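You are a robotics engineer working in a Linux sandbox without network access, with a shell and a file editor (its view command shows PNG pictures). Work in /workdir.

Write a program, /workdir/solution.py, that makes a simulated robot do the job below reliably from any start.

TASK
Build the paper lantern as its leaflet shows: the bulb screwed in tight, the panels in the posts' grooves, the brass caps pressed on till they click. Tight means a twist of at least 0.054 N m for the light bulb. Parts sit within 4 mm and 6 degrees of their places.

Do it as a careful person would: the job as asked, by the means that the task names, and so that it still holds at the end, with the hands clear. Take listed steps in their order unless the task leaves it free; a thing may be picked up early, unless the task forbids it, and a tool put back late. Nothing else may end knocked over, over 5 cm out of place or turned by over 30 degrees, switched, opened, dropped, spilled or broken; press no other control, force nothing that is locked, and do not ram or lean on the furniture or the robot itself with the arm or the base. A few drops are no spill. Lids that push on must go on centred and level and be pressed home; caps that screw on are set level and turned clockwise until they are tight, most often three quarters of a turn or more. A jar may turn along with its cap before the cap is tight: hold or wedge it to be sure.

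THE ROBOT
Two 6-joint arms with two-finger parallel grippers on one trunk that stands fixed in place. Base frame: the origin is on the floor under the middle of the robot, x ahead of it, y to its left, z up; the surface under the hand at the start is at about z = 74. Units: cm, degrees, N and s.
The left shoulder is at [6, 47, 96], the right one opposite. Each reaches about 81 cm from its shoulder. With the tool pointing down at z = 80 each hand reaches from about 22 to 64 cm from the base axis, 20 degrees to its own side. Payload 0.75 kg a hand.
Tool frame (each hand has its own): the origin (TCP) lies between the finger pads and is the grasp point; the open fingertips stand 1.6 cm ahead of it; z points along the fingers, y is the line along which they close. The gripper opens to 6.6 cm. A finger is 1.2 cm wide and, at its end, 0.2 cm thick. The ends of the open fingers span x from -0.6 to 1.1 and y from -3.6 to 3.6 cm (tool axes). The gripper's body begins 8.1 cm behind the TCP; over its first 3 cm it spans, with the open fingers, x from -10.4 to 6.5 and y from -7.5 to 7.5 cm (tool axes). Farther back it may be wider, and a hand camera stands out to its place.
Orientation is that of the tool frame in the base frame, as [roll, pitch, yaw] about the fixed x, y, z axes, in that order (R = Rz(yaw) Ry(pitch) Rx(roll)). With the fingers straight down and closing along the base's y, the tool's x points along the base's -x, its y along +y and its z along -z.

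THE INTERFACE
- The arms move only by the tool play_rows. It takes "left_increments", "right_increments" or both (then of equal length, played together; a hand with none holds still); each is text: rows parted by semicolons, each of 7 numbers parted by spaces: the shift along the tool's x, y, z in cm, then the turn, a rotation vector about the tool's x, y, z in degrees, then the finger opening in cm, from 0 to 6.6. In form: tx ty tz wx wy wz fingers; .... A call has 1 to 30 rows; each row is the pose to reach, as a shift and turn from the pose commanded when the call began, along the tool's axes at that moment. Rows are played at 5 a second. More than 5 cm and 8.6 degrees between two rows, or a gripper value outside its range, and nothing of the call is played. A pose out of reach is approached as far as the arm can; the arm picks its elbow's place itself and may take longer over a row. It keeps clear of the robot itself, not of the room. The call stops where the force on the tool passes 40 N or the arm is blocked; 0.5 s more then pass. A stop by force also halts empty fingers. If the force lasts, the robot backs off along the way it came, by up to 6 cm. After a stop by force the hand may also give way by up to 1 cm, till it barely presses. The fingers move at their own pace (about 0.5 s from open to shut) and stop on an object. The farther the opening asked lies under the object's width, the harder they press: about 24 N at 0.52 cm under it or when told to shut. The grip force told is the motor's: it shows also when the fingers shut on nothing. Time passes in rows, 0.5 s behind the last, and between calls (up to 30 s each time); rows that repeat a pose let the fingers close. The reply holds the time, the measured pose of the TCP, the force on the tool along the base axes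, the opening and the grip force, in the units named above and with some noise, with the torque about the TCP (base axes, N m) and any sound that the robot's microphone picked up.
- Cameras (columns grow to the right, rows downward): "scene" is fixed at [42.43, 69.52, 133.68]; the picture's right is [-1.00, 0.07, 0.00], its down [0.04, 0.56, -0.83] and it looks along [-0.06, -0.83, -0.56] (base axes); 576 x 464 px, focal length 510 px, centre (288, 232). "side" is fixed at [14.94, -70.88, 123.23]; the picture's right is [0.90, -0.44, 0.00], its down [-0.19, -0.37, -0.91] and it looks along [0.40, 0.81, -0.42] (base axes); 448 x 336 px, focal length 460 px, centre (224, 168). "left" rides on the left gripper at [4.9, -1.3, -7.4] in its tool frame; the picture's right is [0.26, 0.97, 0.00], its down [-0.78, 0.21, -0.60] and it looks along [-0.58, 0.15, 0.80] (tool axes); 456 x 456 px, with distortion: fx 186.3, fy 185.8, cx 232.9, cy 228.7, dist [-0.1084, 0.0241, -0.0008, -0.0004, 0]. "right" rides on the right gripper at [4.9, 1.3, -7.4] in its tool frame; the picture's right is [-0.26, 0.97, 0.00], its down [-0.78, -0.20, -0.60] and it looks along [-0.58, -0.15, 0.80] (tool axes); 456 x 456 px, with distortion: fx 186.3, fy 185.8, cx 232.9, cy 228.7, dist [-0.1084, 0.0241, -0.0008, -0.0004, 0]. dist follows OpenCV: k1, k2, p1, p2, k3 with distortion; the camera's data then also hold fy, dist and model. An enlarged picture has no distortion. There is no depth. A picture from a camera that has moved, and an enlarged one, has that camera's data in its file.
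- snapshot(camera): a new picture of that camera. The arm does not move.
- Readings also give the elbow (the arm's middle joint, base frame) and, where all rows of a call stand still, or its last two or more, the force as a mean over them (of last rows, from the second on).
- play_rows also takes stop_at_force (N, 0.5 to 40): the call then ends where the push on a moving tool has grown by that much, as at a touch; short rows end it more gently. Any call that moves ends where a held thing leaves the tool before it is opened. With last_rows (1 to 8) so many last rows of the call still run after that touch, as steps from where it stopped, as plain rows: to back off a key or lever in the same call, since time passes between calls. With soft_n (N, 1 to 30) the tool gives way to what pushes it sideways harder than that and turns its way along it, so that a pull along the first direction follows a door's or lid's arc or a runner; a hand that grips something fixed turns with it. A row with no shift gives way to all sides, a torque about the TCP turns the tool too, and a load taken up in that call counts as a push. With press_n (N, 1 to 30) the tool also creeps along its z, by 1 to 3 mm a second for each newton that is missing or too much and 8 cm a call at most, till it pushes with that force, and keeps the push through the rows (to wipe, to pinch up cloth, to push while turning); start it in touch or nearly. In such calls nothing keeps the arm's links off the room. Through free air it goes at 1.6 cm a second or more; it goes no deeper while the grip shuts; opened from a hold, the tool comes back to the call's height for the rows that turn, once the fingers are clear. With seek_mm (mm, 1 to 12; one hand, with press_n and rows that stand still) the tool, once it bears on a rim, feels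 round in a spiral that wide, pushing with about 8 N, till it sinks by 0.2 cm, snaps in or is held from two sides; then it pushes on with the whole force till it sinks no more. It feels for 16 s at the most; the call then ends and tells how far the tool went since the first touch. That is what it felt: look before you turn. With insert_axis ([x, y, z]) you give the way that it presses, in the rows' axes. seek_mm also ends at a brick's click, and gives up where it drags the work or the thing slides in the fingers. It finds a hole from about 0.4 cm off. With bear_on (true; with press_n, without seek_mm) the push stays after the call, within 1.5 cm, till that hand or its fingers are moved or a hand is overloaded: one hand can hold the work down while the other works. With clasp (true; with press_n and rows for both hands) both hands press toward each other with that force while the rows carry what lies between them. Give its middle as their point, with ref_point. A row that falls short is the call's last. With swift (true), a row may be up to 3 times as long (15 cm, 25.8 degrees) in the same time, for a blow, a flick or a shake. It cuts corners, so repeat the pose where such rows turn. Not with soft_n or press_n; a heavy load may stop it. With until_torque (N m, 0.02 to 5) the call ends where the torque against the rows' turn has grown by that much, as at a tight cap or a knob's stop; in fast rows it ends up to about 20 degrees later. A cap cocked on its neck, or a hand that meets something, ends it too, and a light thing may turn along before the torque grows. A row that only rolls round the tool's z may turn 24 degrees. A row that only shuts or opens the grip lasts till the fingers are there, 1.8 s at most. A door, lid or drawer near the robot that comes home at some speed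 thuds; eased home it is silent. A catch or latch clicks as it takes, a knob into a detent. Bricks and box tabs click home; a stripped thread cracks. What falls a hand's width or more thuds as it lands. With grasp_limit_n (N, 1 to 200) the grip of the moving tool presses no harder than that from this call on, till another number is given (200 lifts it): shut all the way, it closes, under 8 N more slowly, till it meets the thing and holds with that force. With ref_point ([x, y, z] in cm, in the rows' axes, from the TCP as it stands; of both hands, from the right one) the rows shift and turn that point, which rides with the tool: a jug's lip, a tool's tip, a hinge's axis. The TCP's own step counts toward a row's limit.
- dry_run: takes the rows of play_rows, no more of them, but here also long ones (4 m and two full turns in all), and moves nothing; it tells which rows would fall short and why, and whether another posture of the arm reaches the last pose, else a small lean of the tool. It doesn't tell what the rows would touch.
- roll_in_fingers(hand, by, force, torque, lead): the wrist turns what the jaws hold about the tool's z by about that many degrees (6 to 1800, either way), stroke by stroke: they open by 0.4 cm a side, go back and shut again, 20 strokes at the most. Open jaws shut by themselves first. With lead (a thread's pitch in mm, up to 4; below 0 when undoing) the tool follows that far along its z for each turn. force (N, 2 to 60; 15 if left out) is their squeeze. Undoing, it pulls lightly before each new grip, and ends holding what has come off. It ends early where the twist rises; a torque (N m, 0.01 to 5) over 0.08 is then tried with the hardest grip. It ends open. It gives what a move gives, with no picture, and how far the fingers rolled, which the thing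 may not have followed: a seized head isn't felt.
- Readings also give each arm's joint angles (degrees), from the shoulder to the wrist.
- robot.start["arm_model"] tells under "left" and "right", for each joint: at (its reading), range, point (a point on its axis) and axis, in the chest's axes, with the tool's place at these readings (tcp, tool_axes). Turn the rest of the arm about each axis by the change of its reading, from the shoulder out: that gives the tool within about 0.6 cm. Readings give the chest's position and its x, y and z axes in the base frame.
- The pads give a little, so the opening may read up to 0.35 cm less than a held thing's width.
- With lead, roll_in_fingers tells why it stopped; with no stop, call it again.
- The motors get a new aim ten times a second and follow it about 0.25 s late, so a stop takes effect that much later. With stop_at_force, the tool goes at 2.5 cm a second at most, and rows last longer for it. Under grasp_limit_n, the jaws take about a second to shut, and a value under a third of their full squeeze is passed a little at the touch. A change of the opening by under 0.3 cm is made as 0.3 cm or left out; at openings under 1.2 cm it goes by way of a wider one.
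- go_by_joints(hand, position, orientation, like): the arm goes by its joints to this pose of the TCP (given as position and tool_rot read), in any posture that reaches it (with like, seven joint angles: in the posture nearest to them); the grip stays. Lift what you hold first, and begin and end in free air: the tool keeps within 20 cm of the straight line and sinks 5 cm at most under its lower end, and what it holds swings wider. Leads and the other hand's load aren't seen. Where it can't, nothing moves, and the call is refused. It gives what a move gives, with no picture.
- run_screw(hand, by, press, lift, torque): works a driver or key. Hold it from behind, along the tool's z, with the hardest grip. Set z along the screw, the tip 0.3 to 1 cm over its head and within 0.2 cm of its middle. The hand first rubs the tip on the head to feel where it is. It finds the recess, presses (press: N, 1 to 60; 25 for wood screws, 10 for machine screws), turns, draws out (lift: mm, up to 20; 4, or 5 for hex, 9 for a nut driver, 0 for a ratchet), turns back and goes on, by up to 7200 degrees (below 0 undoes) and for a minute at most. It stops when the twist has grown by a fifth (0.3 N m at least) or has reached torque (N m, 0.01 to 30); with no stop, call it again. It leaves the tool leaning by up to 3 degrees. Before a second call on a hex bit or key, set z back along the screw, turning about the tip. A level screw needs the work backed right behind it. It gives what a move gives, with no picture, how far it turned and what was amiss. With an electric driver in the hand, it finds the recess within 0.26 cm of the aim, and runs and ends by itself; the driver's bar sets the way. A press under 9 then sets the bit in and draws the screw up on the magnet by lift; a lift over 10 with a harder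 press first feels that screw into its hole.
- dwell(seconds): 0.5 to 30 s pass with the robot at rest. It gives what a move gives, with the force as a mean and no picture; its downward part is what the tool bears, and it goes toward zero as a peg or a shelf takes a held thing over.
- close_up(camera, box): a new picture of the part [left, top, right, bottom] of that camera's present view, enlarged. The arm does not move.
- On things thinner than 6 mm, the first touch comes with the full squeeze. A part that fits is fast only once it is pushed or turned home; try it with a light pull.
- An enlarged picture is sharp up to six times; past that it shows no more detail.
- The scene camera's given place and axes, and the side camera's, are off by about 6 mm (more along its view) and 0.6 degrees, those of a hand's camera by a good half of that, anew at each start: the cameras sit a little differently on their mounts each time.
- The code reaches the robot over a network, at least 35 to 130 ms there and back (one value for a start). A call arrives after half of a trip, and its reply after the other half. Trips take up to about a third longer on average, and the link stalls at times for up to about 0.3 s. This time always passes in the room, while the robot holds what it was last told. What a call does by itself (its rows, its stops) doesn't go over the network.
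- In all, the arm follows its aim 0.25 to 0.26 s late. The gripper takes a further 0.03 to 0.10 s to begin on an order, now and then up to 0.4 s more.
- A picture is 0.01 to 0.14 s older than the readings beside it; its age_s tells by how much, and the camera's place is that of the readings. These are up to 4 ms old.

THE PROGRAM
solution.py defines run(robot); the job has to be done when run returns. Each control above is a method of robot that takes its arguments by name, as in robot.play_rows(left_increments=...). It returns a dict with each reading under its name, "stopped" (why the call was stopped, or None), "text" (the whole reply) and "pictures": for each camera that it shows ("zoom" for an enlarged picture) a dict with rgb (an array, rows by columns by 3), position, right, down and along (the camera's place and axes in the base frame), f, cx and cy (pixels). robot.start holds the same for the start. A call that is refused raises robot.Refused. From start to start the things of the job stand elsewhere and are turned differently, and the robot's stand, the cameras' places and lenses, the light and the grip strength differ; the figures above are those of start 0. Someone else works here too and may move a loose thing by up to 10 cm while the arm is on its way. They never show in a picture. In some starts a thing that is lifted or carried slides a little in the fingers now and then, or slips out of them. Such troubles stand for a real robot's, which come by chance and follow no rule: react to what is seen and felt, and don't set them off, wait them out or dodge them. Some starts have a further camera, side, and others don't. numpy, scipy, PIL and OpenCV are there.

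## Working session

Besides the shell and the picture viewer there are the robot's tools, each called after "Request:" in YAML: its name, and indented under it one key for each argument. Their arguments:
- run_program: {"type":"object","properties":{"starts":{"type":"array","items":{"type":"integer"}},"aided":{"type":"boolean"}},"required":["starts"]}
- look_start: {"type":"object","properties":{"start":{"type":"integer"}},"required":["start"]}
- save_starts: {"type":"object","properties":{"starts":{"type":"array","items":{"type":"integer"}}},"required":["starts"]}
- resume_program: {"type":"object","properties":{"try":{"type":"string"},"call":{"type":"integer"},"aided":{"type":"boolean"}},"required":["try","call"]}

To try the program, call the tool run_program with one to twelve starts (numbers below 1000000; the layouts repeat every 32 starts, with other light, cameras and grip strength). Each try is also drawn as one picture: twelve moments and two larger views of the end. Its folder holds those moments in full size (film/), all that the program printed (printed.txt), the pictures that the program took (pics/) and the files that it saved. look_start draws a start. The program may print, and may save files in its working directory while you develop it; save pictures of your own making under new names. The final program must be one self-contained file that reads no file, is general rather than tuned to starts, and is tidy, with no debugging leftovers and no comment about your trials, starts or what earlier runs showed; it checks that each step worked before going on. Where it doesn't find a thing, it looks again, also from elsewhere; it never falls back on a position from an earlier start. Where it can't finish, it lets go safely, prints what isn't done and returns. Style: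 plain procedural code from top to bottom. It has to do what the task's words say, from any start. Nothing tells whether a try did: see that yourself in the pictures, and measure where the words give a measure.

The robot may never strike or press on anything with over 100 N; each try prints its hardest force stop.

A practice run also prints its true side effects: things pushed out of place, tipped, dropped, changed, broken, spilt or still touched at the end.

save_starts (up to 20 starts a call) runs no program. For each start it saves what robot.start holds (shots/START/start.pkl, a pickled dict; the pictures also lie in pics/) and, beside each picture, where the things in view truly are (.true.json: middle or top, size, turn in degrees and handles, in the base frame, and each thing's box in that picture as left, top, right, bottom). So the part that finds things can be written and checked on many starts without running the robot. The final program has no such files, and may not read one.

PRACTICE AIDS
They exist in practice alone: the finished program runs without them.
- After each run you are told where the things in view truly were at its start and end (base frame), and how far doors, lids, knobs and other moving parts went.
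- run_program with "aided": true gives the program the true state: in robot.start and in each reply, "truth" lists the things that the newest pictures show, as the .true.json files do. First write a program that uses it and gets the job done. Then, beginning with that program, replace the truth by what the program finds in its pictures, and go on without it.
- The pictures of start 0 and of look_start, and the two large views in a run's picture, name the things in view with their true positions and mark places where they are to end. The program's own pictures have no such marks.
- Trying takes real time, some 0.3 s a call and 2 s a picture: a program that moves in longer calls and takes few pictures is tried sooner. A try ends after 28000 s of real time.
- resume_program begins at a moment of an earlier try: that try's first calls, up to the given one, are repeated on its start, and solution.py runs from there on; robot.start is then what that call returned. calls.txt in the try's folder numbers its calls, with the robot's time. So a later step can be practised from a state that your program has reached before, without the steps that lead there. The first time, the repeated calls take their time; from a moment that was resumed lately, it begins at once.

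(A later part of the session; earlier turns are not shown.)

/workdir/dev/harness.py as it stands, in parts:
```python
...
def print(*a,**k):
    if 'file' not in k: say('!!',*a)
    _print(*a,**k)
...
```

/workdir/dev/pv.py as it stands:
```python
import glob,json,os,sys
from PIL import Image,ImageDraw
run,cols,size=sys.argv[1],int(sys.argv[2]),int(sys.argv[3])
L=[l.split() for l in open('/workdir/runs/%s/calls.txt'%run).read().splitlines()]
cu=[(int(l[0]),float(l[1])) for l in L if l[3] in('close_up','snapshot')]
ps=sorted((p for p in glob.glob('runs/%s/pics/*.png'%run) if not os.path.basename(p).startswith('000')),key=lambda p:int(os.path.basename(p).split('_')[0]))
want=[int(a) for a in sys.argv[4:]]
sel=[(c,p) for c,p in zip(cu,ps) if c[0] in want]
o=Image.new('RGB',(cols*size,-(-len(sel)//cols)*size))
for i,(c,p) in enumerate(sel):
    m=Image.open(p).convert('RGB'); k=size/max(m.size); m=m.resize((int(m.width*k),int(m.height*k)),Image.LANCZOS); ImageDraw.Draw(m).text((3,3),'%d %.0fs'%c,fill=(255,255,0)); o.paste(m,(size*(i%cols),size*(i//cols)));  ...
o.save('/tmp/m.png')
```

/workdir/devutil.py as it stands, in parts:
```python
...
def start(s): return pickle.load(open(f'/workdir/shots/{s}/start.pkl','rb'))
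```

```bash
cd /workdir && sed -n 238,262p runs/060_start187/calls.txt | cut -c1-260; python3 dev/pv.py 060_start187 2 600 244 247 253 256; cat dev/tools.py
```

```text
238 498.7 s play_rows
239 498.9 s close_up
240 500.2 s play_rows
241 501.6 s play_rows
242 503.4 s play_rows
243 505.4 s play_rows
244 505.6 s close_up
245 508.1 s play_rows
246 510.7 s play_rows
247 510.9 s close_up
248 512.0 s play_rows
249 513.6 s play_rows
250 518.0 s play_rows
251 519.2 s play_rows
252 520.2 s play_rows
253 520.4 s close_up
254 522.1 s play_rows
255 523.7 s play_rows
256 523.8 s close_up
257 541.8 s play_rows
258 548.4 s play_rows
259 551.3 s play_rows
260 552.1 s go_by_joints
261 557.1 s play_rows
262 558.4 s play_rows
(244, 505.6) runs/060_start187/pics/280_zoom.png
(247, 510.9) runs/060_start187/pics/283_zoom.png
(253, 520.4) runs/060_start187/pics/290_zoom.png
(256, 523.8) runs/060_start187/pics/293_zoom.png
import pickle,time,json,glob,os
from PIL import Image
np.set_printoptions(precision=2,suppress=True,linewidth=200)
KIND={'lantern base':'base','lantern top frame':'frame','lantern post':'post','paper panel':'panel','brass post cap':'cap','light bulb':'bulb'}
def truepose(t):
    n=t['name'];x,y,z=t['centre'];a=t['yaw']*DEG
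    if 'bulb' in n: return shift(x,y,z)@turn_z(a+np.pi)@turn_y(t['tilt']*DEG)@shift(0,0,-t['size'][2]/2)
    if 'cap' in n: return shift(x,y,z)@turn_z(a)@turn_y(t['tilt']*DEG)@shift(0,0,-t['size'][2]/2)
    return flat_pose(x,y,a,z-t['size'][2]/2)
def true_parts(tru):
    out={};cnt={}
    for t in sorted(tru,key=lambda t:(t['name'],t['centre'])):
        k=KIND.get(t['name'])
        if k:
            cnt[k]=cnt.get(k,0)+1;out[k if k in('base','frame','bulb') else '%s %d'%(k,cnt[k])]=truepose(t)
    return out
def put_truth(cell,tru):
    P=true_parts(tru)
    for n,T in P.items():
        k=kind_of(n);set_frame(cell,n,T,{'panel':doubt((.05,.3,.03),(2,.2,.5)),'cap':doubt(.06,1),'bulb':doubt(.2,2),'post':doubt((.05,.05,.03),(.3,.3,1))}.get(k,doubt((.05,.05,.01),(.05,.05,.5))))
    p=P['post 1'][:3,3];set_frame(cell,'racks',flat_pose(p[0],p[1]+7.8,0),doubt(.05,.1))
    if 'set_scenery' in globals(): set_scenery(cell)
def loadpic(f):
    p=json.load(open(f[:-4]+'.json'));p['rgb']=np.array(Image.open(f).convert('RGB'));return p
def draw(view,items,scale=1):
    im=cv2.resize(view['rgb'],None,fx=scale,fy=scale,interpolation=cv2.INTER_CUBIC)
    for pose,fit in items:
        px=(to_pixels(view,apply(pose,fit['samples'][0]))+0.5)*scale-0.5
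        for p,a in zip(px,fit['agree']): cv2.circle(im,tuple(np.round(p*8).astype(int)),6,(0,255,0) if a>0.4 else (255,0,0),-1,cv2.LINE_AA,3)
    return im
def drawboxes(im,view,cam,bodies,col=(0,255,255),scale=1):
    for pose,boxes in bodies:
        for lo,hi in boxes:
            for l in prism(np.array([hi[:2],(lo[0],hi[1]),lo[:2],(hi[0],lo[1])]),lo[2],hi[2]):
                P=apply(inverse(cam)@pose,np.linspace(l[0],l[1],6))
                if (P[:,2]>1).all(): cv2.polylines(im,[np.round(((to_pixels(view,P)+.5)*scale-.5)*8).astype(np.int32)],False,col,1,cv2.LINE_AA,3)
    return im
def grid(ims,cols,out='/tmp/m.png',size=None):
    if size: ims=[cv2.resize(i,None,fx=size/max(i.shape[:2]),fy=size/max(i.shape[:2]),interpolation=cv2.INTER_AREA) for i in ims]
    h=max(i.shape[0] for i in ims);w=max(i.shape[1] for i in ims);W=np.zeros((h*((len(ims)+cols-1)//cols),w*cols,3),np.uint8)
    for k,i in enumerate(ims): W[k//cols*h:k//cols*h+i.shape[0],k%cols*w:k%cols*w+i.shape[1]]=i
    Image.fromarray(W).save(out)
class Fake:
    Refused=ValueError
    def __init__(s,st): s.start=st
def loadview(run,n):
    c,v=pickle.load(open(glob.glob(f'/workdir/runs/{run}*/views/%04d.pkl'%n)[0],'rb'));P=np.zeros((216,216));k=len(c['doubt']);P[:k,:k]=c['doubt'];c['doubt']=P;return c,v
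def rect(v,pose,o,ex,ey,W,H,s=40):
    u,w=np.meshgrid(np.arange(W*s)/s,np.arange(H*s)/s);P=np.array(o)+u[...,None]*np.array(ex)+w[...,None]*np.array(ey)
    px=to_pixels(v,apply(pose,P.reshape(-1,3))).reshape(P.shape[:2]+(2,)).astype(np.float32)
    im=cv2.remap(v['rgb'],px[...,0],px[...,1],cv2.INTER_CUBIC)
    for k in range(W): cv2.line(im,(k*s,0),(k*s,8),(0,255,255))
    for k in range(H): cv2.line(im,(0,k*s),(8,k*s),(0,255,255))
    return im
def cp(run,n):
    c=pickle.load(open('/workdir/runs/%s/cp_%04d.pkl'%(run,int(n)),'rb'))[2];c.setdefault('regripped',[]);return c
def brief(p): return '[%.2f %.2f %.2f] yaw %.1f tilt %.1f'%(*p[:3,3],heading(p[:3,0])/DEG,np.arccos(min(p[2,2],1))/DEG)
```

View /tmp/m.png

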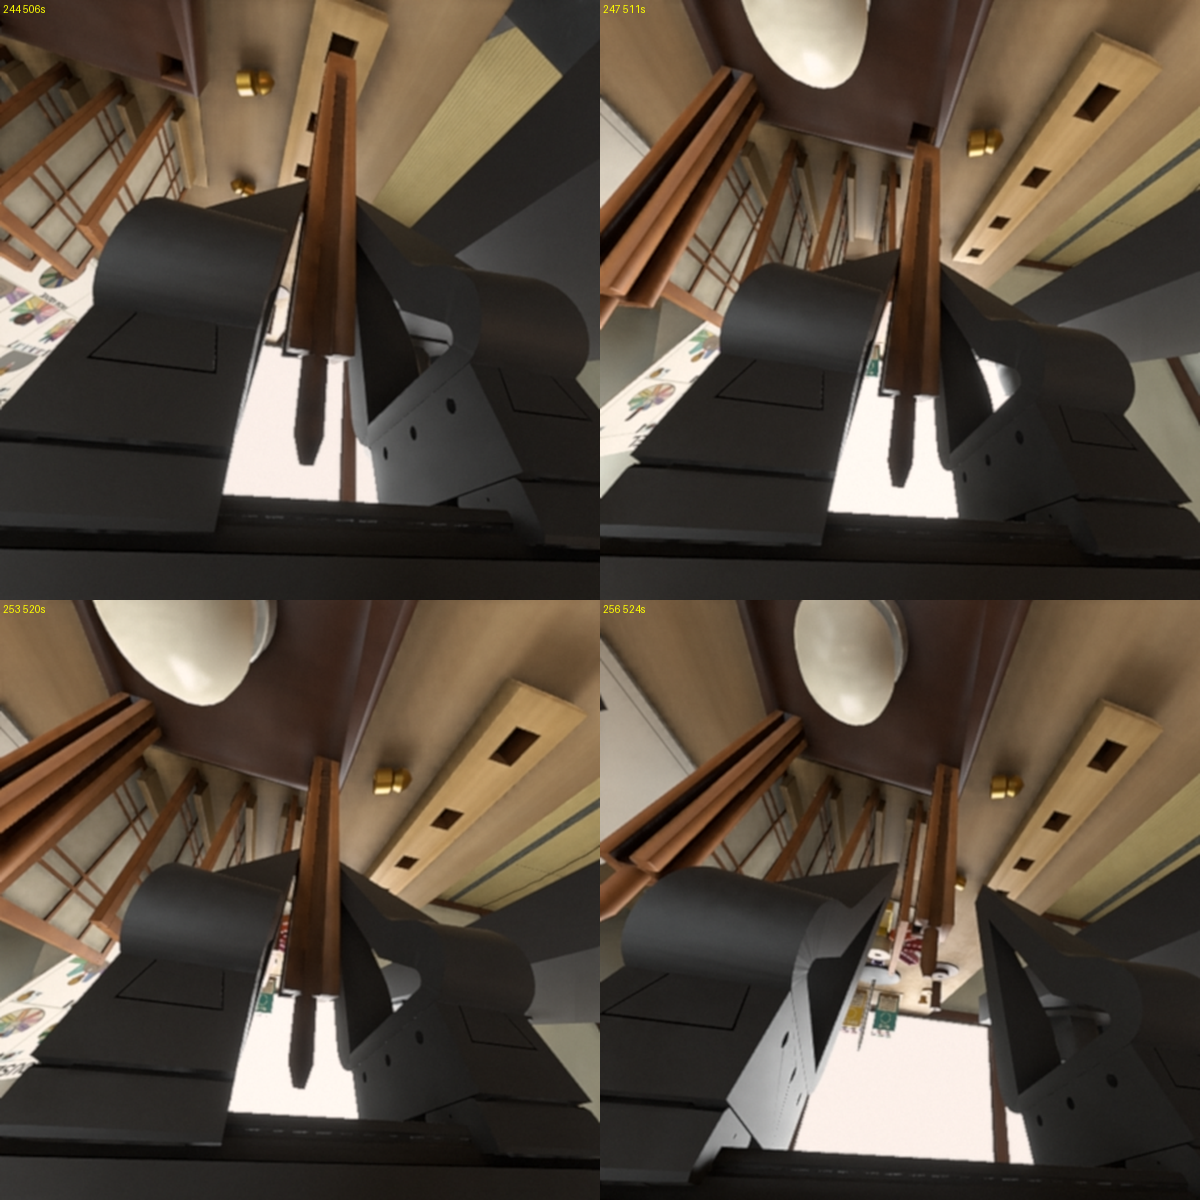

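```bash
cd /workdir && cat > solution.py <<'E'
def run(robot):
    print(robot.start['time_s'], robot.start['left_position'], robot.start['left_tool_rot'], robot.start['left_width'])
    for k in range(2):
        r = robot.snapshot(camera="scene")
        for t in r["truth"]:
            if t['name'] in ('lantern post', 'lantern base'):
                print(k, t['name'], t['centre'], t.get('yaw'), t.get('tilt'))
        robot.dwell(seconds=2)
E
```

```text
(no output)
```

Request:
resume_program:
  try: "060_start187"
  call: 253
  aided: true

```text
start 187: the program ran to its end; ended at 526 s after 4 calls; force stops 0; side effects: lantern post is still touched; picture: runs/061_start187/film.png
truly, at the start (base frame, cm): lantern base middle [49.7, 2.8, 76.4], turned 33.0 degrees; lantern post middle [30.5, 23.3, 82.8], turned -90.0 degrees; lantern post middle [30.5, 18.1, 82.8], turned 90.0 degrees; lantern post middle [30.5, 12.9, 82.8], turned 0.0 degrees; lantern post middle [30.5, 7.7, 82.8], turned -90.0 degrees; paper panel middle [42.3, 20.0, 81.1], turned -90.0 degrees; paper panel middle [46.7, 20.0, 81.1], turned -90.0 degrees; paper panel middle [50.3, 20.0, 81.1], turned -90.0 degrees; paper panel middle [54.7, 20.0, 81.1], turned -90.0 degrees; lantern top frame middle [49.2, -16.7, 76.3], turned 74.0 degrees; light bulb middle [35.2, -0.6, 75.5], turned -73.0 degrees; brass post cap middle [26.7, -8.5, 74.8], turned 174.0 degrees; brass post cap middle [35.7, 11.7, 74.8], turned -160.0 degrees; brass post cap middle [36.5, 23.5, 74.8], turned -16.0 degrees; brass post cap middle [37.6, -11.5, 74.8], turned -51.0 degrees; carousel platter middle [44.5, 41.5, 76.3], turned -90.0 degrees
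truly, at the end (base frame, cm): lantern base middle [46.4, 6.1, 76.4], turned -1.0 degrees; lantern post middle [51.9, 11.4, 83.6], turned 179.0 degrees; lantern post middle [51.7, 0.6, 83.6], turned 89.0 degrees; lantern post middle [40.9, 0.8, 83.6], turned -1.0 degrees; lantern post middle [41.1, 11.6, 83.6], turned -90.0 degrees; paper panel middle [42.3, 20.0, 81.1], turned -90.0 degrees; paper panel middle [46.7, 20.0, 81.1], turned -90.0 degrees; paper panel middle [50.3, 20.0, 81.1], turned -90.0 degrees; paper panel middle [54.7, 20.0, 81.1], turned -90.0 degrees; lantern top frame middle [49.2, -16.7, 76.3], turned 74.0 degrees; light bulb middle [46.4, 6.1, 80.7], turned -105.0 degrees; brass post cap middle [26.7, -8.5, 74.8], turned 174.0 degrees; brass post cap middle [35.7, 11.7, 74.8], turned -160.0 degrees; brass post cap middle [36.5, 23.5, 74.8], turned -16.0 degrees; brass post cap middle [37.6, -11.5, 74.8], turned -51.0 degrees; yellow valve middle [31.6, -29.3, 78.2], turned -90.0 degrees
520.4 [41.02, 12.28, 85.94] [176.9, 19.8, -91.9] 1.48
0 lantern base [46.4, 6.1, 76.4] -1.0 0
0 lantern post [51.9, 11.4, 83.6] 179.0 0
0 lantern post [51.7, 0.6, 83.6] 89.0 0
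0 lantern post [40.9, 0.8, 83.6] -1.0 0
0 lantern post [41.1, 11.6, 83.6] -90.0 0
1 lantern base [46.4, 6.1, 76.4] -1.0 0
1 lantern post [51.9, 11.4, 83.6] 179.0 0
1 lantern post [51.7, 0.6, 83.6] 89.0 0
1 lantern post [40.9, 0.8, 83.6] -1.0 0
1 lantern post [41.1, 11.6, 83.6] -90.0 0
```

Request:
resume_program:
  try: "060_start187"
  call: 256
  aided: true

```text
start 187: the program ran to its end; ended at 529 s after 4 calls; force stops 0; side effects: none; picture: runs/062_start187/film.png
truly, at the start (base frame, cm): lantern base middle [49.7, 2.8, 76.4], turned 33.0 degrees; lantern post middle [30.5, 23.3, 82.8], turned -90.0 degrees; lantern post middle [30.5, 18.1, 82.8], turned 90.0 degrees; lantern post middle [30.5, 12.9, 82.8], turned 0.0 degrees; lantern post middle [30.5, 7.7, 82.8], turned -90.0 degrees; paper panel middle [42.3, 20.0, 81.1], turned -90.0 degrees; paper panel middle [46.7, 20.0, 81.1], turned -90.0 degrees; paper panel middle [50.3, 20.0, 81.1], turned -90.0 degrees; paper panel middle [54.7, 20.0, 81.1], turned -90.0 degrees; lantern top frame middle [49.2, -16.7, 76.3], turned 74.0 degrees; light bulb middle [35.2, -0.6, 75.5], turned -73.0 degrees; brass post cap middle [26.7, -8.5, 74.8], turned 174.0 degrees; brass post cap middle [35.7, 11.7, 74.8], turned -160.0 degrees; brass post cap middle [36.5, 23.5, 74.8], turned -16.0 degrees; brass post cap middle [37.6, -11.5, 74.8], turned -51.0 degrees; carousel platter middle [44.5, 41.5, 76.3], turned -90.0 degrees
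truly, at the end (base frame, cm): lantern base middle [46.4, 6.1, 76.4], turned -1.0 degrees; lantern post middle [51.9, 11.4, 83.6], turned 179.0 degrees; lantern post middle [51.7, 0.6, 83.6], turned 89.0 degrees; lantern post middle [40.9, 0.8, 83.6], turned -1.0 degrees; lantern post middle [41.1, 11.6, 83.6], turned -90.0 degrees; paper panel middle [42.3, 20.0, 81.1], turned -90.0 degrees; paper panel middle [46.7, 20.0, 81.1], turned -90.0 degrees; paper panel middle [50.3, 20.0, 81.1], turned -90.0 degrees; paper panel middle [54.7, 20.0, 81.1], turned -90.0 degrees; lantern top frame middle [49.2, -16.7, 76.3], turned 74.0 degrees; light bulb middle [46.4, 6.1, 80.7], turned -105.0 degrees; brass post cap middle [26.7, -8.5, 74.8], turned 174.0 degrees; brass post cap middle [35.7, 11.7, 74.8], turned -160.0 degrees; brass post cap middle [36.5, 23.5, 74.8], turned -16.0 degrees; brass post cap middle [37.6, -11.5, 74.8], turned -51.0 degrees; yellow valve middle [31.6, -29.3, 78.2], turned -90.0 degrees
523.8 [41.09, 10.78, 90.1] [176.6, 19.9, -92.1] 3.77
0 lantern base [46.4, 6.1, 76.4] -1.0 0
0 lantern post [51.9, 11.4, 83.6] 179.0 0
0 lantern post [51.7, 0.6, 83.6] 89.0 0
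0 lantern post [40.9, 0.8, 83.6] -1.0 0
0 lantern post [41.1, 11.6, 83.6] -90.0 0
1 lantern base [46.4, 6.1, 76.4] -1.0 0
1 lantern post [51.9, 11.4, 83.6] 179.0 0
1 lantern post [51.7, 0.6, 83.6] 89.0 0
1 lantern post [40.9, 0.8, 83.6] -1.0 0
1 lantern post [41.1, 11.6, 83.6] -90.0 0
```

```bash
cd /workdir && cat runs/060_start187/printed.txt | head -20; grep -v play_rows runs/060_start187/calls.txt | sed -n '/^25[0-9]/,$p' | awk '{printf "%s:%s:%s ", $1,$2,substr($4,1,2)}' | cut -c1-2500; ls runs/060_start187/film
```

```text
Trouble: panel 1 is not where it was.
Trouble: cap 4 is not seen on its pin.
The lantern is built.
253:520.4:cl 256:523.8:cl 260:552.1:go 263:558.5:cl 268:564.5:cl 269:564.9:cl 272:576.3:cl 273:576.9:cl 279:595.9:cl 280:596.5:cl 286:605.4:cl 288:612.7:cl 293:618.8:cl 296:631.8:cl 297:632.3:cl 303:649.9:cl 304:650.4:cl 305:650.8:cl 311:659.7:cl 313:667.1:cl 314:667.4:cl 315:667.7:cl 318:678.8:cl 323:684.5:cl 326:698.4:cl 327:698.9:cl 335:722.2:cl 336:722.7:cl 342:730.4:cl 345:744.8:cl 350:750.8:cl 352:754.4:cl 353:754.9:cl 360:777.1:cl 361:777.6:cl 367:785.2:cl 368:785.5:cl 369:785.8:cl 370:786.0:cl 371:786.2:cl 372:786.4:cl 373:786.7:cl 376:795.2:cl 383:803.0:cl 384:804.2:cl 386:809.2:cl 394:818.4:cl 396:822.6:cl 403:830.3:cl 407:844.8:cl 408:845.3:cl 416:854.4:cl 419:857.8:cl 421:865.4:cl 428:873.2:cl 431:884.1:cl 436:889.7:cl 439:893.1:cl 441:897.4:cl 455:913.9:cl 456:914.5:cl 458:921.7:cl 463:927.5:cl 465:934.4:cl 467:939.3:cl 470:942.0:cl 471:942.4:cl 474:946.1:cl 477:955.1:cl 490:975.2:cl 491:975.9:cl 495:990.9:cl 500:996.7:cl 503:1007.5:cl 506:1010.1:cl 507:1010.4:cl 510:1013.5:cl 511:1013.8:cl 512:1014.1:cl 515:1022.2:cl 533:1041.0:cl 535:1044.0:cl 536:1044.7:cl 537:1045.3:cl 538:1046.0:cl 539:1046.7:cl 541:1051.6:cl 542:1051.8:cl 543:1052.1:cl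 545:1058.8:cl 561:1076.2:go 564:1079.3:cl 566:1086.4:cl 567:1087.0:cl 569:1090.3:cl 570:1091.0:cl 571:1091.6:cl 573:1096.5:cl 596:1123.1:cl 597:1123.7:cl 599:1129.2:cl 600:1129.8:cl 601:1130.5:cl 602:1131.1:cl 605:1139.1:cl 623:1159.6:cl 624:1160.2:cl 625:1160.9:cl 626:1161.5:cl 627:1162.2:cl 628:1162.8:cl 630:1164.9:cl 648:1184.5:cl 649:1185.1:cl 650:1185.8:cl 651:1186.4:cl 652:1187.0:cl 653:1187.6:cl 655:1190.2:cl 673:1212.0:cl 674:1212.6:cl 676:1217.3:cl 677:1217.9:cl 678:1218.5:cl 679:1219.2:cl 681:1227.3:cl 688:1235.3:cl 690:1241.3:cl 695:1247.1:cl 697:1250.7:cl 705:1259.2:cl 707:1264.8:cl 708:1265.2:cl 715:1272.2:cl 718:1275.6:cl 720:1279.3:cl 740:1300.2:cl 741:1300.8:cl 
00_0s.png
01_47s.png
02_91s.png
03_128s.png
04_223s.png
05_313s.png
06_433s.png
07_604s.png
08_837s.png
09_990s.png
10_1158s.png
11_1311s.png
```

```bash
cd /workdir && python3 dev/pv.py 060_start187 6 300 263 268 269 272 273 279 280 286 288 293 296 297 303 304 305 311 313 314 315 318 323 326 327 335 >/dev/null
```

```text
(no output)
```

View /tmp/m.png

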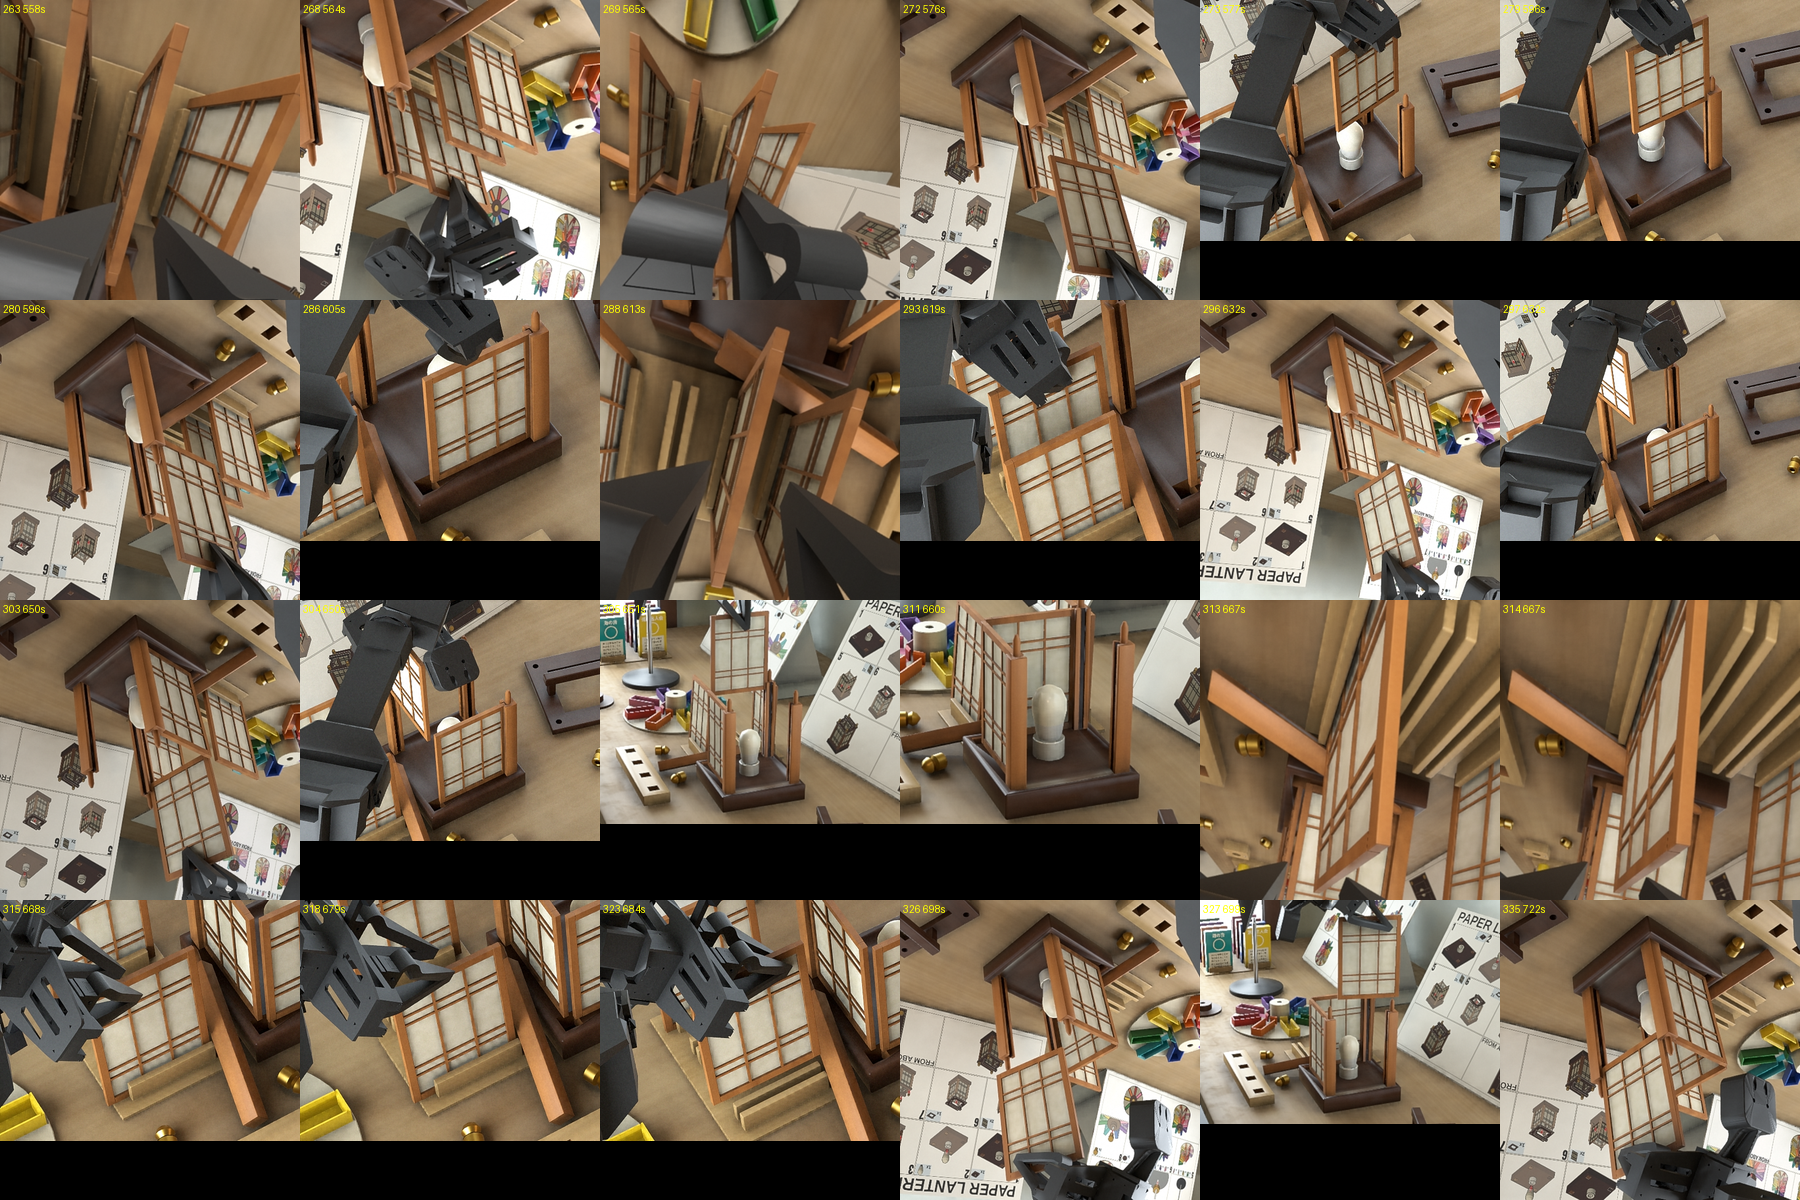

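```bash
cd /workdir && cat src/e_motion.py && cat > solution.py <<'E'
def run(robot):
    print(robot.start['text'][:1500])
    r = robot.snapshot(camera="scene")
    for t in r["truth"]:
        if t['name'] in ('lantern post', 'lantern base'):
            print(t['name'], t['centre'], t.get('yaw'), t.get('tilt'))
E
```

```text
# ---------------------------------------------------------------- keeping clear of things

FAR = 6.0
GROUND = [(np.eye(4), np.array([((20, -120, 60), (120, 120, TABLE - 0.01))])),
          (np.eye(4), np.array([((-30, -70, 70), (18.5, 70, 84))]))]


def box_list(bodies):
    """The poses of the middles of all the bodies' boxes, and their half sizes."""
    return (np.concatenate([pose[..., None, :, :] @ shift(*boxes.mean(1).T) for pose, boxes in bodies], -3),
            np.concatenate([(boxes[:, 1] - boxes[:, 0]) / 2 for _, boxes in bodies]))


def gaps(moving, fixed, far=FAR):
    """For each of the moving bodies' stacked poses, their distance from the fixed boxes (by separating axes)."""
    (a, half_a), (b, half_b) = box_list(moving), fixed
    local = ((a[:, :, None, None, :3, 3] - b[:, None, :3, 3]) @ b[:, :3, :3])[..., 0, :]
    rough = np.linalg.norm(np.maximum(np.abs(local) - half_b, 0), axis=-1) - np.linalg.norm(half_a, axis=1)[:, None]
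    n, k, m = np.nonzero(rough < far)
    own = np.swapaxes(a[n, k, :3, :3], 1, 2) @ b[m, :3, :3]
    square = np.broadcast_to(np.eye(3), own.shape)
    axes = unit(np.concatenate([square, own, np.cross(square[:, :, None], own[:, None] + 1e-7).reshape(-1, 9, 3)], 1))
    apart = (np.abs(axes @ local[n, k, m, :, None]) - np.abs(axes) @ half_b[m, :, None]
             - np.abs(axes @ np.swapaxes(own, 1, 2)) @ half_a[k, :, None])
    result = np.full(len(a), far)
    np.minimum.at(result, n, apart.max(1)[:, 0])
    return result


def grown(bodies, margin):
    return [(pose, boxes + np.array([[-margin], [margin]])) for pose, boxes in bodies]


def holder_of(cell, name):
    while name is not None and name not in HANDS:
        name = cell["parents"][name]
    return name


def arm_at(cell, hand, q, opening=None):
    """The bodies of an arm at these joint angles, with the part that it holds."""
    arm, links = cell["arms"][hand], link_poses(shoulder(cell, hand), q)
    bodies = arm_bodies(hand, links, arm["width"] if opening is None else opening)
    return bodies + [(links[6] @ cell["poses"][name], shape_of(name)["boxes"]) for name in [arm["holds"]] if name]


def loose_bodies(cell, without=()):
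    return [(pose_of(cell, name), shape_of(name)["boxes"]) for name in parts(cell)
            if name not in without and cell["parents"][name] not in without and not holder_of(cell, name)]


def room(cell, without=(), more=()):
    """The boxes of everything but the arms."""
    return box_list(GROUND + cell["scenery"] + cell["ceiling"] + loose_bodies(cell, without) + list(more))


def other_arm(cell, hand):
    return grown(arm_at(cell, OTHER[hand], joints(cell, OTHER[hand])), 2.0)


# ---------------------------------------------------------------- finding a way

JOINT_REACH = np.array([45, 45, 35, 20, 22, 12])


def finely(way, step=1.0):
    """More postures along a way through the joints' space, so that no part of the arm goes far between two."""
    way = np.asarray(way)
    along = np.r_[0, np.cumsum(np.linalg.norm(np.diff(way, axis=0) * JOINT_REACH, axis=1) + 1e-6)]
    places = np.union1d(along, np.arange(0, along[-1], step))
    return np.stack([np.interp(places, along, joint) for joint in way.T], 1)


def straight_way(cell, hand, start, end):
    count = int(np.linalg.norm(start[:3, 3] - end[:3, 3]) / 0.7) + 3
    return posture(shoulder(cell, hand), between(start, end, np.linspace(0, 1, count)))


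def find_way(cell, hand, goal, margin, fixed):
    """Postures that lead to the goal with a margin, which may be less near tight ends. None if there are none."""
    base, rng = shoulder(cell, hand), cell["random"]
    ends = np.array([joints(cell, hand), goal])
    tools = forward(base, ends)
    tight = gaps(arm_at(cell, hand, ends), fixed)

    def clear(qs):
        from_ends = np.linalg.norm((qs[:, None] - ends) * JOINT_REACH, axis=2)
        needed = np.minimum(margin, (tight - 0.15 + 0.1 * from_ends).min(1))
        return gaps(arm_at(cell, hand, qs), fixed, margin + 0.1) >= needed

    if clear(finely(ends, 1.5)).all():
        return ends
    beside = [shift(0, 0, up) @ tools @ shift(0, 0, -back) for up in (0, 3, 7, 12, 18) for back in (0, 3, 8)][1:]
    around = (ends[0] + rng.uniform(size=(90, 1)) * (ends[1] - ends[0])
              + DEG * rng.normal((0, -18, 0, 0, 0, 0), (14, 14, 18, 20, 22, 22), (90, 6)))
    nodes = np.clip(np.concatenate([posture(base, np.concatenate(beside)), around]), *JOINT_RANGE)
    nodes = np.concatenate([ends, nodes[clear(nodes)]])
    cost = np.linalg.norm((nodes[:, None] - nodes) * JOINT_REACH, axis=2) + 4
    checked = set()
    for _ in range(500):
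        before = dijkstra(cost, indices=0, return_predecessors=True)[1]
        if before[1] < 0:
            break
        route = [1]
        while route[0]:
            route.insert(0, before[route[0]])
        for a, b in zip(route, route[1:]):
            if (a, b) not in checked and not clear(finely(nodes[[a, b]], 1.5)).all():
                cost[a, b] = cost[b, a] = np.inf
                break
            checked.add((a, b))
        else:
            return nodes[route]
    return None


# ---------------------------------------------------------------- moving
# A joint trails its command: by its friction, in the direction that it last turned, and by what it
# sags. Both grow with the lever of the hand's weight. What is left over is learned on the spot as a trim.

FRICTION = DEG * np.array([[0.11, 0.03, 0.2, 0.17, 0.22, 0.12], [0, 0.016, 0.0075, 0, 0, 0]])
SAG = DEG * np.array([[0, 0.18, 0, 0, 0, 0], [0, 0.027, 0.013, 0.06, 0.03, 0]])
STIFFNESS = np.array([43, 265, 227, 10.4, 37, 10.4]) * 100
PARKED = {"left": DEG * np.array([-55, -45, 105, 0, 100, 0]), "right": DEG * np.array([55, -45, 105, 0, 100, 0])}


def torques(links, point, force):
    return np.r_[force, np.cross(point, force)] @ joint_twists(links)


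def give(cell, hand, links, force):
    """How far the joints give way when the hand exerts a force at the foot of what it holds, or at its tips."""
    held = cell["arms"][hand]["holds"]
    return torques(links, apply(links[6], cell["poses"][held][:3, 3] if held else TIPS), force) / STIFFNESS


def aim_for(cell, hand, q):
    """The command that brings an arm to a true posture."""
    arm, links = cell["arms"][hand], link_poses(shoulder(cell, hand), q)
    levers = torques(links, apply(links[6], (0, 0, -12)), Z)
    lag = arm["way"] * (FRICTION[0] + FRICTION[1] * np.abs(levers)) + SAG[0] + SAG[1] * levers
    return q - joints(cell, hand) + arm["read"] + lag + arm["trim"] + give(cell, hand, links, arm["lift"] * Z)


def play(cell, hand, aims, opening=None, **options):
    """Sends rows that command these joint angles. Gives the robot's last reply."""
    arm = cell["arms"][hand]
    if opening is not None:
        arm["opening"] = opening
    for first in range(0, len(aims), 30):
        chunk = np.clip(aims[first:first + 30], *JOINT_ENDS)
        steps = inverse(forward(SHOULDER[hand], arm["aim"])) @ forward(SHOULDER[hand], chunk)
        rows = [np.r_[to_twist(step) / (1, 1, 1, DEG, DEG, DEG), arm["opening"]] for step in steps]
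        text = "; ".join(" ".join(f"{value:.4f}" for value in row) for row in rows)
        reply = note(cell, cell["robot"].play_rows(**{hand + "_increments": text}, **options))
        arm["aim"] = chunk[-1]
        reply["stopped"] = reply["stopped"] or "out of reach" in reply["text"]
        if reply["stopped"]:
            restate_aim(cell, hand)
        if arm["holds"] and arm["width"] < 0.2:
            name, arm["holds"], arm["lift"] = arm["holds"], None, 0
            lose(cell, name)
            raise RuntimeError(f"{name} is no longer in the hand")
        if reply["stopped"]:
            break
    return reply


def restate_aim(cell, hand):
    """After the robot has moved or stopped by itself, commands the pose at which the hand is."""
    arm = cell["arms"][hand]
    arm.update(trim=np.zeros(6), way=np.zeros(6), goal=joints(cell, hand))
    arm["aim"] = np.clip(aim_for(cell, hand, arm["goal"]), *JOINT_ENDS)
    tool = forward(SHOULDER[hand], arm["aim"])
    angles = np.insert(arm["aim"] * JOINT_SIGN[hand] / DEG, 2, 0)
    orientation = Rotation.from_matrix(tool[:3, :3]).as_euler("xyz", True)
    try:
        note(cell, cell["robot"].go_by_joints(hand=hand, position=tool[:3, 3].tolist(),
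                                              orientation=orientation.tolist(), like=angles.tolist()))
    except cell["robot"].Refused:
        pass


def follow(cell, hand, way, pace=3.0, hold=0, **options):
    """Moves along a way of true postures, by about pace cm a row. Gives the robot's last reply."""
    arm = cell["arms"][hand]
    way = finely(way, 0.5)
    aims, arm["goal"] = [arm["aim"]], way[-1]
    for before, q in zip(way, way[1:]):
        arm["way"] = np.clip(arm["way"] + (q - before) / (0.05 * DEG), -1, 1)
        arm["trim"] = arm["trim"] * np.exp(-np.abs(q - before).max() / (30 * DEG))
        aims.append(aim_for(cell, hand, q))
    tools = forward(SHOULDER[hand], np.array(aims))
    steps = np.abs(np.diff(aims, axis=0)).max(1) / (2.0 * DEG)
    for k, step in enumerate(inverse(tools[:-1]) @ tools[1:]):
        twist = to_twist(step)
        steps[k] = max(steps[k], np.linalg.norm(twist[:3]), np.linalg.norm(twist[3:]) / (1.8 * DEG)) + 1e-9
    along = np.r_[0, np.cumsum(steps)]
    count = int(along[-1] / pace) + 1
    share = np.arange(1, count + 1) / count
    places = np.r_[share - 0.5 * np.sin(2 * np.pi * share) / (2 * np.pi), np.ones(hold)] * along[-1]
    return play(cell, hand, np.stack([np.interp(places, along, joint) for joint in np.array(aims).T], 1), **options)


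def go_straight(cell, hand, pose, pace=1.5, **options):
    return follow(cell, hand, straight_way(cell, hand, pose_of(cell, hand), pose), pace, **options)


def push(cell, hand, steps, pace=0.8, **options):
    """Goes on from the last goal through tool poses, each with a force that the hand exerts if it is held there."""
    qs = [posture(shoulder(cell, hand), tool) for tool, _ in steps]
    way = [q + give(cell, hand, link_poses(shoulder(cell, hand), q), force) for q, (_, force) in zip(qs, steps)]
    return follow(cell, hand, [cell["arms"][hand]["goal"]] + way, pace, **options)


def borne(cell, hand):
    """Whether something pushes the hand up harder than the joints' friction explains."""
    return cell["arms"][hand]["force"][2] > 9


def settle(cell, hand, pose, tolerance=0.2, point=(0, 0, 0), tries=4):
    """Brings a point of the tool, in free air, to where it is with the tool at this pose."""
    arm, goal = cell["arms"][hand], posture(shoulder(cell, hand), pose)
    reply = go_straight(cell, hand, pose, 1.2)
    for _ in range(tries):
        there = np.linalg.norm(apply(pose_of(cell, hand), point) - apply(pose, point)) < tolerance
        if there or reply["stopped"] or borne(cell, hand):
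            break
        miss = goal - joints(cell, hand)
        arm["trim"] = arm["trim"] + np.clip(0.5 * miss, -0.5 * DEG, 0.5 * DEG)
        reply = follow(cell, hand, [joints(cell, hand), goal], 1.5)


def set_fingers(cell, hand, opening, **options):
    return play(cell, hand, np.array([cell["arms"][hand]["aim"]] * 3), opening, **options)


def travel(cell, hand, goal, pace=3.0, **options):
    """Goes to a posture round all that is known. Tells whether the hand got there."""
    for margin in (2.5, 1.6, 1.0):
        way = find_way(cell, hand, goal, margin, room(cell, more=other_arm(cell, hand)))
        if way is not None:
            return not follow(cell, hand, way, pace * min(1, margin / 2), **options)["stopped"]
    return False


def make_room(cell, hand, postures):
    """Parks the other arm if this one, on its way through these postures, would come near it."""
    way = finely(np.concatenate([[joints(cell, hand)], postures]), 4.0)
    if gaps(arm_at(cell, hand, way), box_list(other_arm(cell, hand))).min() < 3:
        travel(cell, OTHER[hand], PARKED[OTHER[hand]])
```

Request:
resume_program:
  try: "060_start187"
  call: 259
  aided: true

```text
start 187: the program ran to its end; ended at 551 s after 1 calls; force stops 0; side effects: none; picture: runs/063_start187/film.png
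truly, at the start (base frame, cm): lantern base middle [49.7, 2.8, 76.4], turned 33.0 degrees; lantern post middle [30.5, 23.3, 82.8], turned -90.0 degrees; lantern post middle [30.5, 18.1, 82.8], turned 90.0 degrees; lantern post middle [30.5, 12.9, 82.8], turned 0.0 degrees; lantern post middle [30.5, 7.7, 82.8], turned -90.0 degrees; paper panel middle [42.3, 20.0, 81.1], turned -90.0 degrees; paper panel middle [46.7, 20.0, 81.1], turned -90.0 degrees; paper panel middle [50.3, 20.0, 81.1], turned -90.0 degrees; paper panel middle [54.7, 20.0, 81.1], turned -90.0 degrees; lantern top frame middle [49.2, -16.7, 76.3], turned 74.0 degrees; light bulb middle [35.2, -0.6, 75.5], turned -73.0 degrees; brass post cap middle [26.7, -8.5, 74.8], turned 174.0 degrees; brass post cap middle [35.7, 11.7, 74.8], turned -160.0 degrees; brass post cap middle [36.5, 23.5, 74.8], turned -16.0 degrees; brass post cap middle [37.6, -11.5, 74.8], turned -51.0 degrees; carousel platter middle [44.5, 41.5, 76.3], turned -90.0 degrees
truly, at the end (base frame, cm): lantern base middle [46.4, 6.1, 76.4], turned -1.0 degrees; lantern post middle [51.9, 11.4, 83.6], turned 179.0 degrees; lantern post middle [51.7, 0.6, 83.6], turned 89.0 degrees; lantern post middle [40.9, 0.8, 83.6], turned -1.0 degrees; lantern post middle [42.3, 14.8, 76.5], turned -88.0 degrees; paper panel middle [42.9, 21.0, 81.1], turned -90.0 degrees; paper panel middle [46.7, 20.0, 81.1], turned -90.0 degrees; paper panel middle [50.3, 20.0, 81.1], turned -90.0 degrees; paper panel middle [54.7, 20.0, 81.1], turned -90.0 degrees; lantern top frame middle [49.2, -16.7, 76.3], turned 74.0 degrees; light bulb middle [46.4, 6.1, 80.7], turned -105.0 degrees; brass post cap middle [26.7, -8.5, 74.8], turned 174.0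 degrees; brass post cap middle [35.7, 11.7, 74.8], turned -160.0 degrees; brass post cap middle [36.5, 23.5, 74.8], turned -16.0 degrees; brass post cap middle [37.6, -11.5, 74.8], turned -51.0 degrees; yellow valve middle [31.6, -29.3, 78.2], turned -90.0 degrees
time_s: 551.3
left_position: [49.51, 17.75, 91.85]
left_tool_rot: [-179.9, -8.9, 94.8]
left_force: [-0.3, -0.3, -0.1]
left_ft_torque: [0.05, 0.1, 0.0]
left_width: 1.65
left_grasp_force: 0.0
left_joint angles: [36.4, 42.1, 0.0, 53.0, -6.6, 90.8, -48.6]
left_elbow: [25.7, 32.41, 114.31]
right_position: [25.66, -17.33, 88.1]
right_tool_rot: [-179.7, 45.9, -95.5]
right_force: [0.3, 0.6, 0.2]
right_ft_torque: [-0.13, -0.1, -0.03]
right_width: 6.58
right_grasp_force: 0.0
right_joint angles: [40.3, -0.2, 0.0, 143.4, 89.8, 29.7, -123.8]
right_elbow: [10.5, -43.18, 125.99]
left joints allow a turn about the tool's z of: [120.0, -220.0]
chest position: [0.02, 0.02, 96.0]
chest axes: [[1.0, 0.0, 0.0], [0.0, 1.0, 0.0], [0.0, 0.0, 1.0]]
stopped in row 9 (left hand): the held thing left the tool; the commanded pose is now the measured one
lantern base [46.4, 6.1, 76.4] -1.0 0
lantern post [51.9, 11.4, 83.6] 179.0 0
lantern post [51.7, 0.6, 83.6] 89.0 0
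lantern post [40.9, 0.8, 83.6] -1.0 0
lantern post [42.3, 14.8, 76.5] -88.0 80
```

```bash
cd /workdir && cp /tmp/solution_060.py solution.py && grep -n "^def " src/g_finding.py | cut -c1-90 && sed -n '/^def is_at/,$p' src/g_finding.py; grep -n "opening=" src/*.py | cut -c1-170
```

```text
13:def grid_points(xs, ys, zs):
17:def rim_points(x, y, z):
22:def all_round(count, period=2 * np.pi):
26:def colour_pattern(kind):
62:def colour_layers(rgb):
68:def colour_maps(view):
87:def covered(cell, view, bodies):
99:def unexplained_colours(cell, view, kind):
107:def colour_at(cell, view, colour_map, points):
114:def colour_score(cell, view, maps, probes, poses):
119:def colour_guesses(cell, view, maps, kind, places):
129:def enter_part(cell, camera, name, pose):
143:def fill_racks(cell, names=SLOTS):
150:def right_panels(cell):
156:def examine(cell, camera, name, guess, spot):
183:def free_places(cell, places, radius, without, scenery=True):
190:def search_view(cell, camera, missing, places):
208:def in_sight(cell, camera, points, name=None):
219:def bench(cell):
226:def fixed_cameras(cell):
230:def free_hands(cell):
234:def outlooks(cell, point, distances, margin, count):
239:def nearest_free_hand(cell, name):
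244:def find_parts(cell, missing, near=None, rounds=10):
275:def locate_racks(cell):
299:def check_cameras(cell):
309:def is_at(cell, name, pose, parent, spread):
322:def has_fallen_back(cell, name):
332:def find_turned(cell):
350:def locate_lost(cell):
361:def check_places(cell, names):
374:def set_scenery(cell):
393:def sides_in_view(cell, view, name):
407:def note_grooves(cell, view, name):
421:def read_grooves(cell):
def is_at(cell, name, pose, parent, spread):
    """Looks whether a lost part is at this pose on a parent, within a spread, and enters it there if so."""
    lost = {key: cell[key][name] for key in ("poses", "parents", "lost")}
    points = shape_of(name)["boxes"][0]
    for helper in (None, nearest_free_hand(cell, name)):
        set_frame(cell, name, pose, spread, parent)
        if (sharpen(cell, name, parent, points, 0.05, [name], helper, rounds=2)[name] or 0) > 0.6:
            return True
    for key, value in lost.items():
        cell[key][name] = value
    return False


def has_fallen_back(cell, name):
    """Looks whether a lost part is where it last rested or, if it is a panel, anywhere along its slot."""
    pose, parent = cell["rested"][name]
    guesses = [(pose, doubt(0.15, 2))]
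    if kind_of(name) == "panel" and parent == "racks":
        askew = doubt((1.2, 0.4, 0.3), (4, 7, 4), shift(0, 0, PANEL_HEIGHT / 2))
        guesses += [(SLOTS[name] @ shift(along, 0, 0), askew) for along in (0, 3, -3, 6, -6, 9, -9)]
    return any(is_at(cell, name, guess, parent, spread) for guess, spread in guesses)


def find_turned(cell):
    """Looks whether the base is still about where it was, but turned, and enters it so if it is."""
    inner = apply(pose_of(cell, "base"), rim_points(6, 6, BASE_TOP + 0.2))
    for camera in sorted(cell["lenses"], key=lambda camera: -in_sight(cell, camera, inner, "base").mean())[:2]:
        view, drafts = take_view(cell, camera, round_about(corners_of(cell, "base"), 3.5)), []
        for angle in np.arange(-45, 31, 15) * DEG:
            draft = copy_of(cell)
            change_axes(draft, "base", turn_z(angle))
            loosen(draft, "base", doubt((0.4, 0.4, 0.02), (0.1, 0.1, 6)))
            drafts.append((measure(draft, view, "base", least_count=220) or 0, draft))
        quality, draft = max(drafts, key=lambda option: option[0])
        if quality > 0.52:
            cell.update(draft, arms=cell["arms"])
            cell["lost"].pop("base", None)
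            return True
    return False


def locate_lost(cell):
    """Seeks each lost part where it last rested, near where it was lost, and then anywhere."""
    for name, spot in sorted(cell["lost"].items()):
        if not (find_turned(cell) if name == "base" else name in cell["rested"] and has_fallen_back(cell, name)):
            insist(kind_of(name) in LOOKALIKES and not (find_parts(cell, [name], spot, 5) and find_parts(cell, [name])),
                   f"{name} is not found")
        cell["fitted"] = {key: part for key, part in cell["fitted"].items() if cell["parents"][part]}
        if name in cell["unread"]:
            read_grooves(cell)


def check_places(cell, names):
    """Looks with the fixed cameras whether parts are still where they were, and seeks those that are not."""
    for name in names:
        points, quality = round_about(corners_of(cell, name), 1.5), None
        inner = (corners_of(cell, name) + corners_of(cell, name).mean(0)) / 2
        for camera in fixed_cameras(cell):
            if not quality and in_sight(cell, camera, inner, name).mean() > 0.7:
                quality = look(cell, camera, [name], points)[name]
        if quality == 0:
            lose(cell, name)
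    locate_lost(cell)


def set_scenery(cell):
    """Keeps the arms off what is no part of the job: the leaflets behind the kit and the other kits beside it."""
    if "racks" not in cell["poses"]:
        cell["scenery"], cell["ceiling"] = [], [(np.eye(4), np.array([((22, -90, 70), (90, 90, 93)),
                                                                       ((66, -90, 70), (90, 90, 108))], float))]
        return
    rack = pose_of(cell, "racks")
    leaning = np.array([((0, 0, 0), (12, 100, 34))], float)
    cell["scenery"] = [(rack @ shift(33.7, -25, 0) @ turn_y(28 * DEG), leaning),
                       (rack @ shift(28.5, -149, 0) @ turn_y(28 * DEG), leaning),
                       (rack, np.array([((-1, -110, 0), (20, -43.2, 8.6)), ((-2, -110, 0), (20.7, -42.7, 1.7)),
                                        ((-9, -110, 0), (-1, -53, 5)), ((-1.9, -36.9, 0), (3.1, -32.2, 2)),
                                        ((2.5, 15.2, 0), (26, 38, 5.5)), ((-9, 32, 0), (34, 90, 12))], float))]
    cell["ceiling"] = []


# ---------------------------------------------------------------- which way the posts' grooves face
# Of two opposite sides of a post, just one is grooved. So each side that is seen tells about one axis.

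def sides_in_view(cell, view, name):
    """For each side of a post, rows of three pixels: on its middle line and on the strips beside a groove there."""
    pose, _, _, hiding = sighting(cell, view["camera"], name)
    sides = []
    for turn in turn_z(all_round(4)):
        side, before = pose @ turn, [(turn.T @ body, boxes) for body, boxes in grown(hiding, 0.4)]
        points = edge_samples(view, GROOVE_LINE, side, before)[0]
        eye = inverse(side)[:3, 3]
        width = 0.6 * np.cos(heading(eye)) * view["focal"][0] / np.linalg.norm(eye - 9 * Z)
        points = points[np.full(len(points), width > 4 and abs(heading(eye)) < 55 * DEG)]
        sides.append(to_pixels(view, apply(side, points[:, None] + np.outer((0, -0.55, 0.55), Y))))
    return sides


def note_grooves(cell, view, name):
    """Adds a picture's evidence on a post's grooves; with enough of it, turns the post's axes to face them."""
    signs, red = cell["unread"][name].copy(), np.log(cv2.GaussianBlur(view["rgb"], (0, 0), 0.7)[..., 0] + 10.0)
    for k, pixels in enumerate(sides_in_view(cell, view, name)):
        if len(pixels):
            columns, rows = np.clip(pixels + 0.5, 0, view["size"] - 1).astype(int).T
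            darker = np.median((red[rows[1:], columns[1:]] - red[rows[0], columns[0]]).min(0))
            signs[k % 2] += np.clip((darker - 0.22) / 0.18, -1, 1) * min(len(pixels) / 25, 1) * (1 if k < 2 else -1)
    cell["unread"][name] = signs
    if np.abs(signs).min() > 0.7:
        change_axes(cell, name, turn_z(heading(np.sign(signs)) - np.pi / 4))
        del cell["unread"][name]


def read_grooves(cell):
    for _ in range(8):
        posts = list(cell["unread"])
        if not posts:
            return
        shown = round_about(np.concatenate([corners_of(cell, post) for post in posts]), 0.5)
        options, worth = outlooks(cell, shown.mean(0), (16, 36), 3, 25), []
        for hand, q in options:
            draft = imagine_at(cell, hand, q)
            view = imagine_view(draft, hand + " camera", shown)
            news = [min(len(pixels) / 30, 1) * (abs(cell["unread"][post][k % 2]) <= 0.7)
                    for post in posts for k, pixels in enumerate(sides_in_view(draft, view, post))]
            worth.append(sum(news) - joint_travel(cell, hand, q) / 200)
        hand, q = options[np.argmax(worth)] if options else (None, None)
        if hand and go_look(cell, hand, q):
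            view = take_view(cell, hand + " camera", shown)
            for post in [post for post in posts if measure(cell, view, post, leeway_of(cell, post))]:
                note_grooves(cell, view, post)
    insist(not cell["unread"], "the grooves of the posts are not seen")
src/e_motion.py:42:def arm_at(cell, hand, q, opening=None):
src/e_motion.py:147:def play(cell, hand, aims, opening=None, **options):
src/f_looking.py:206:    return travel(cell, hand, q, hold=1, opening=6.6)
src/i_handling.py:36:    go_to(cell, hand, planned @ shift(0, 0, -BACK), opening=widest_opening(cell, hand, name, planned, width), hold=1)
src/l_job.py:11:        travel(cell, hand, PARKED[hand], opening=None if cell["arms"][hand]["holds"] else 6.6)
```

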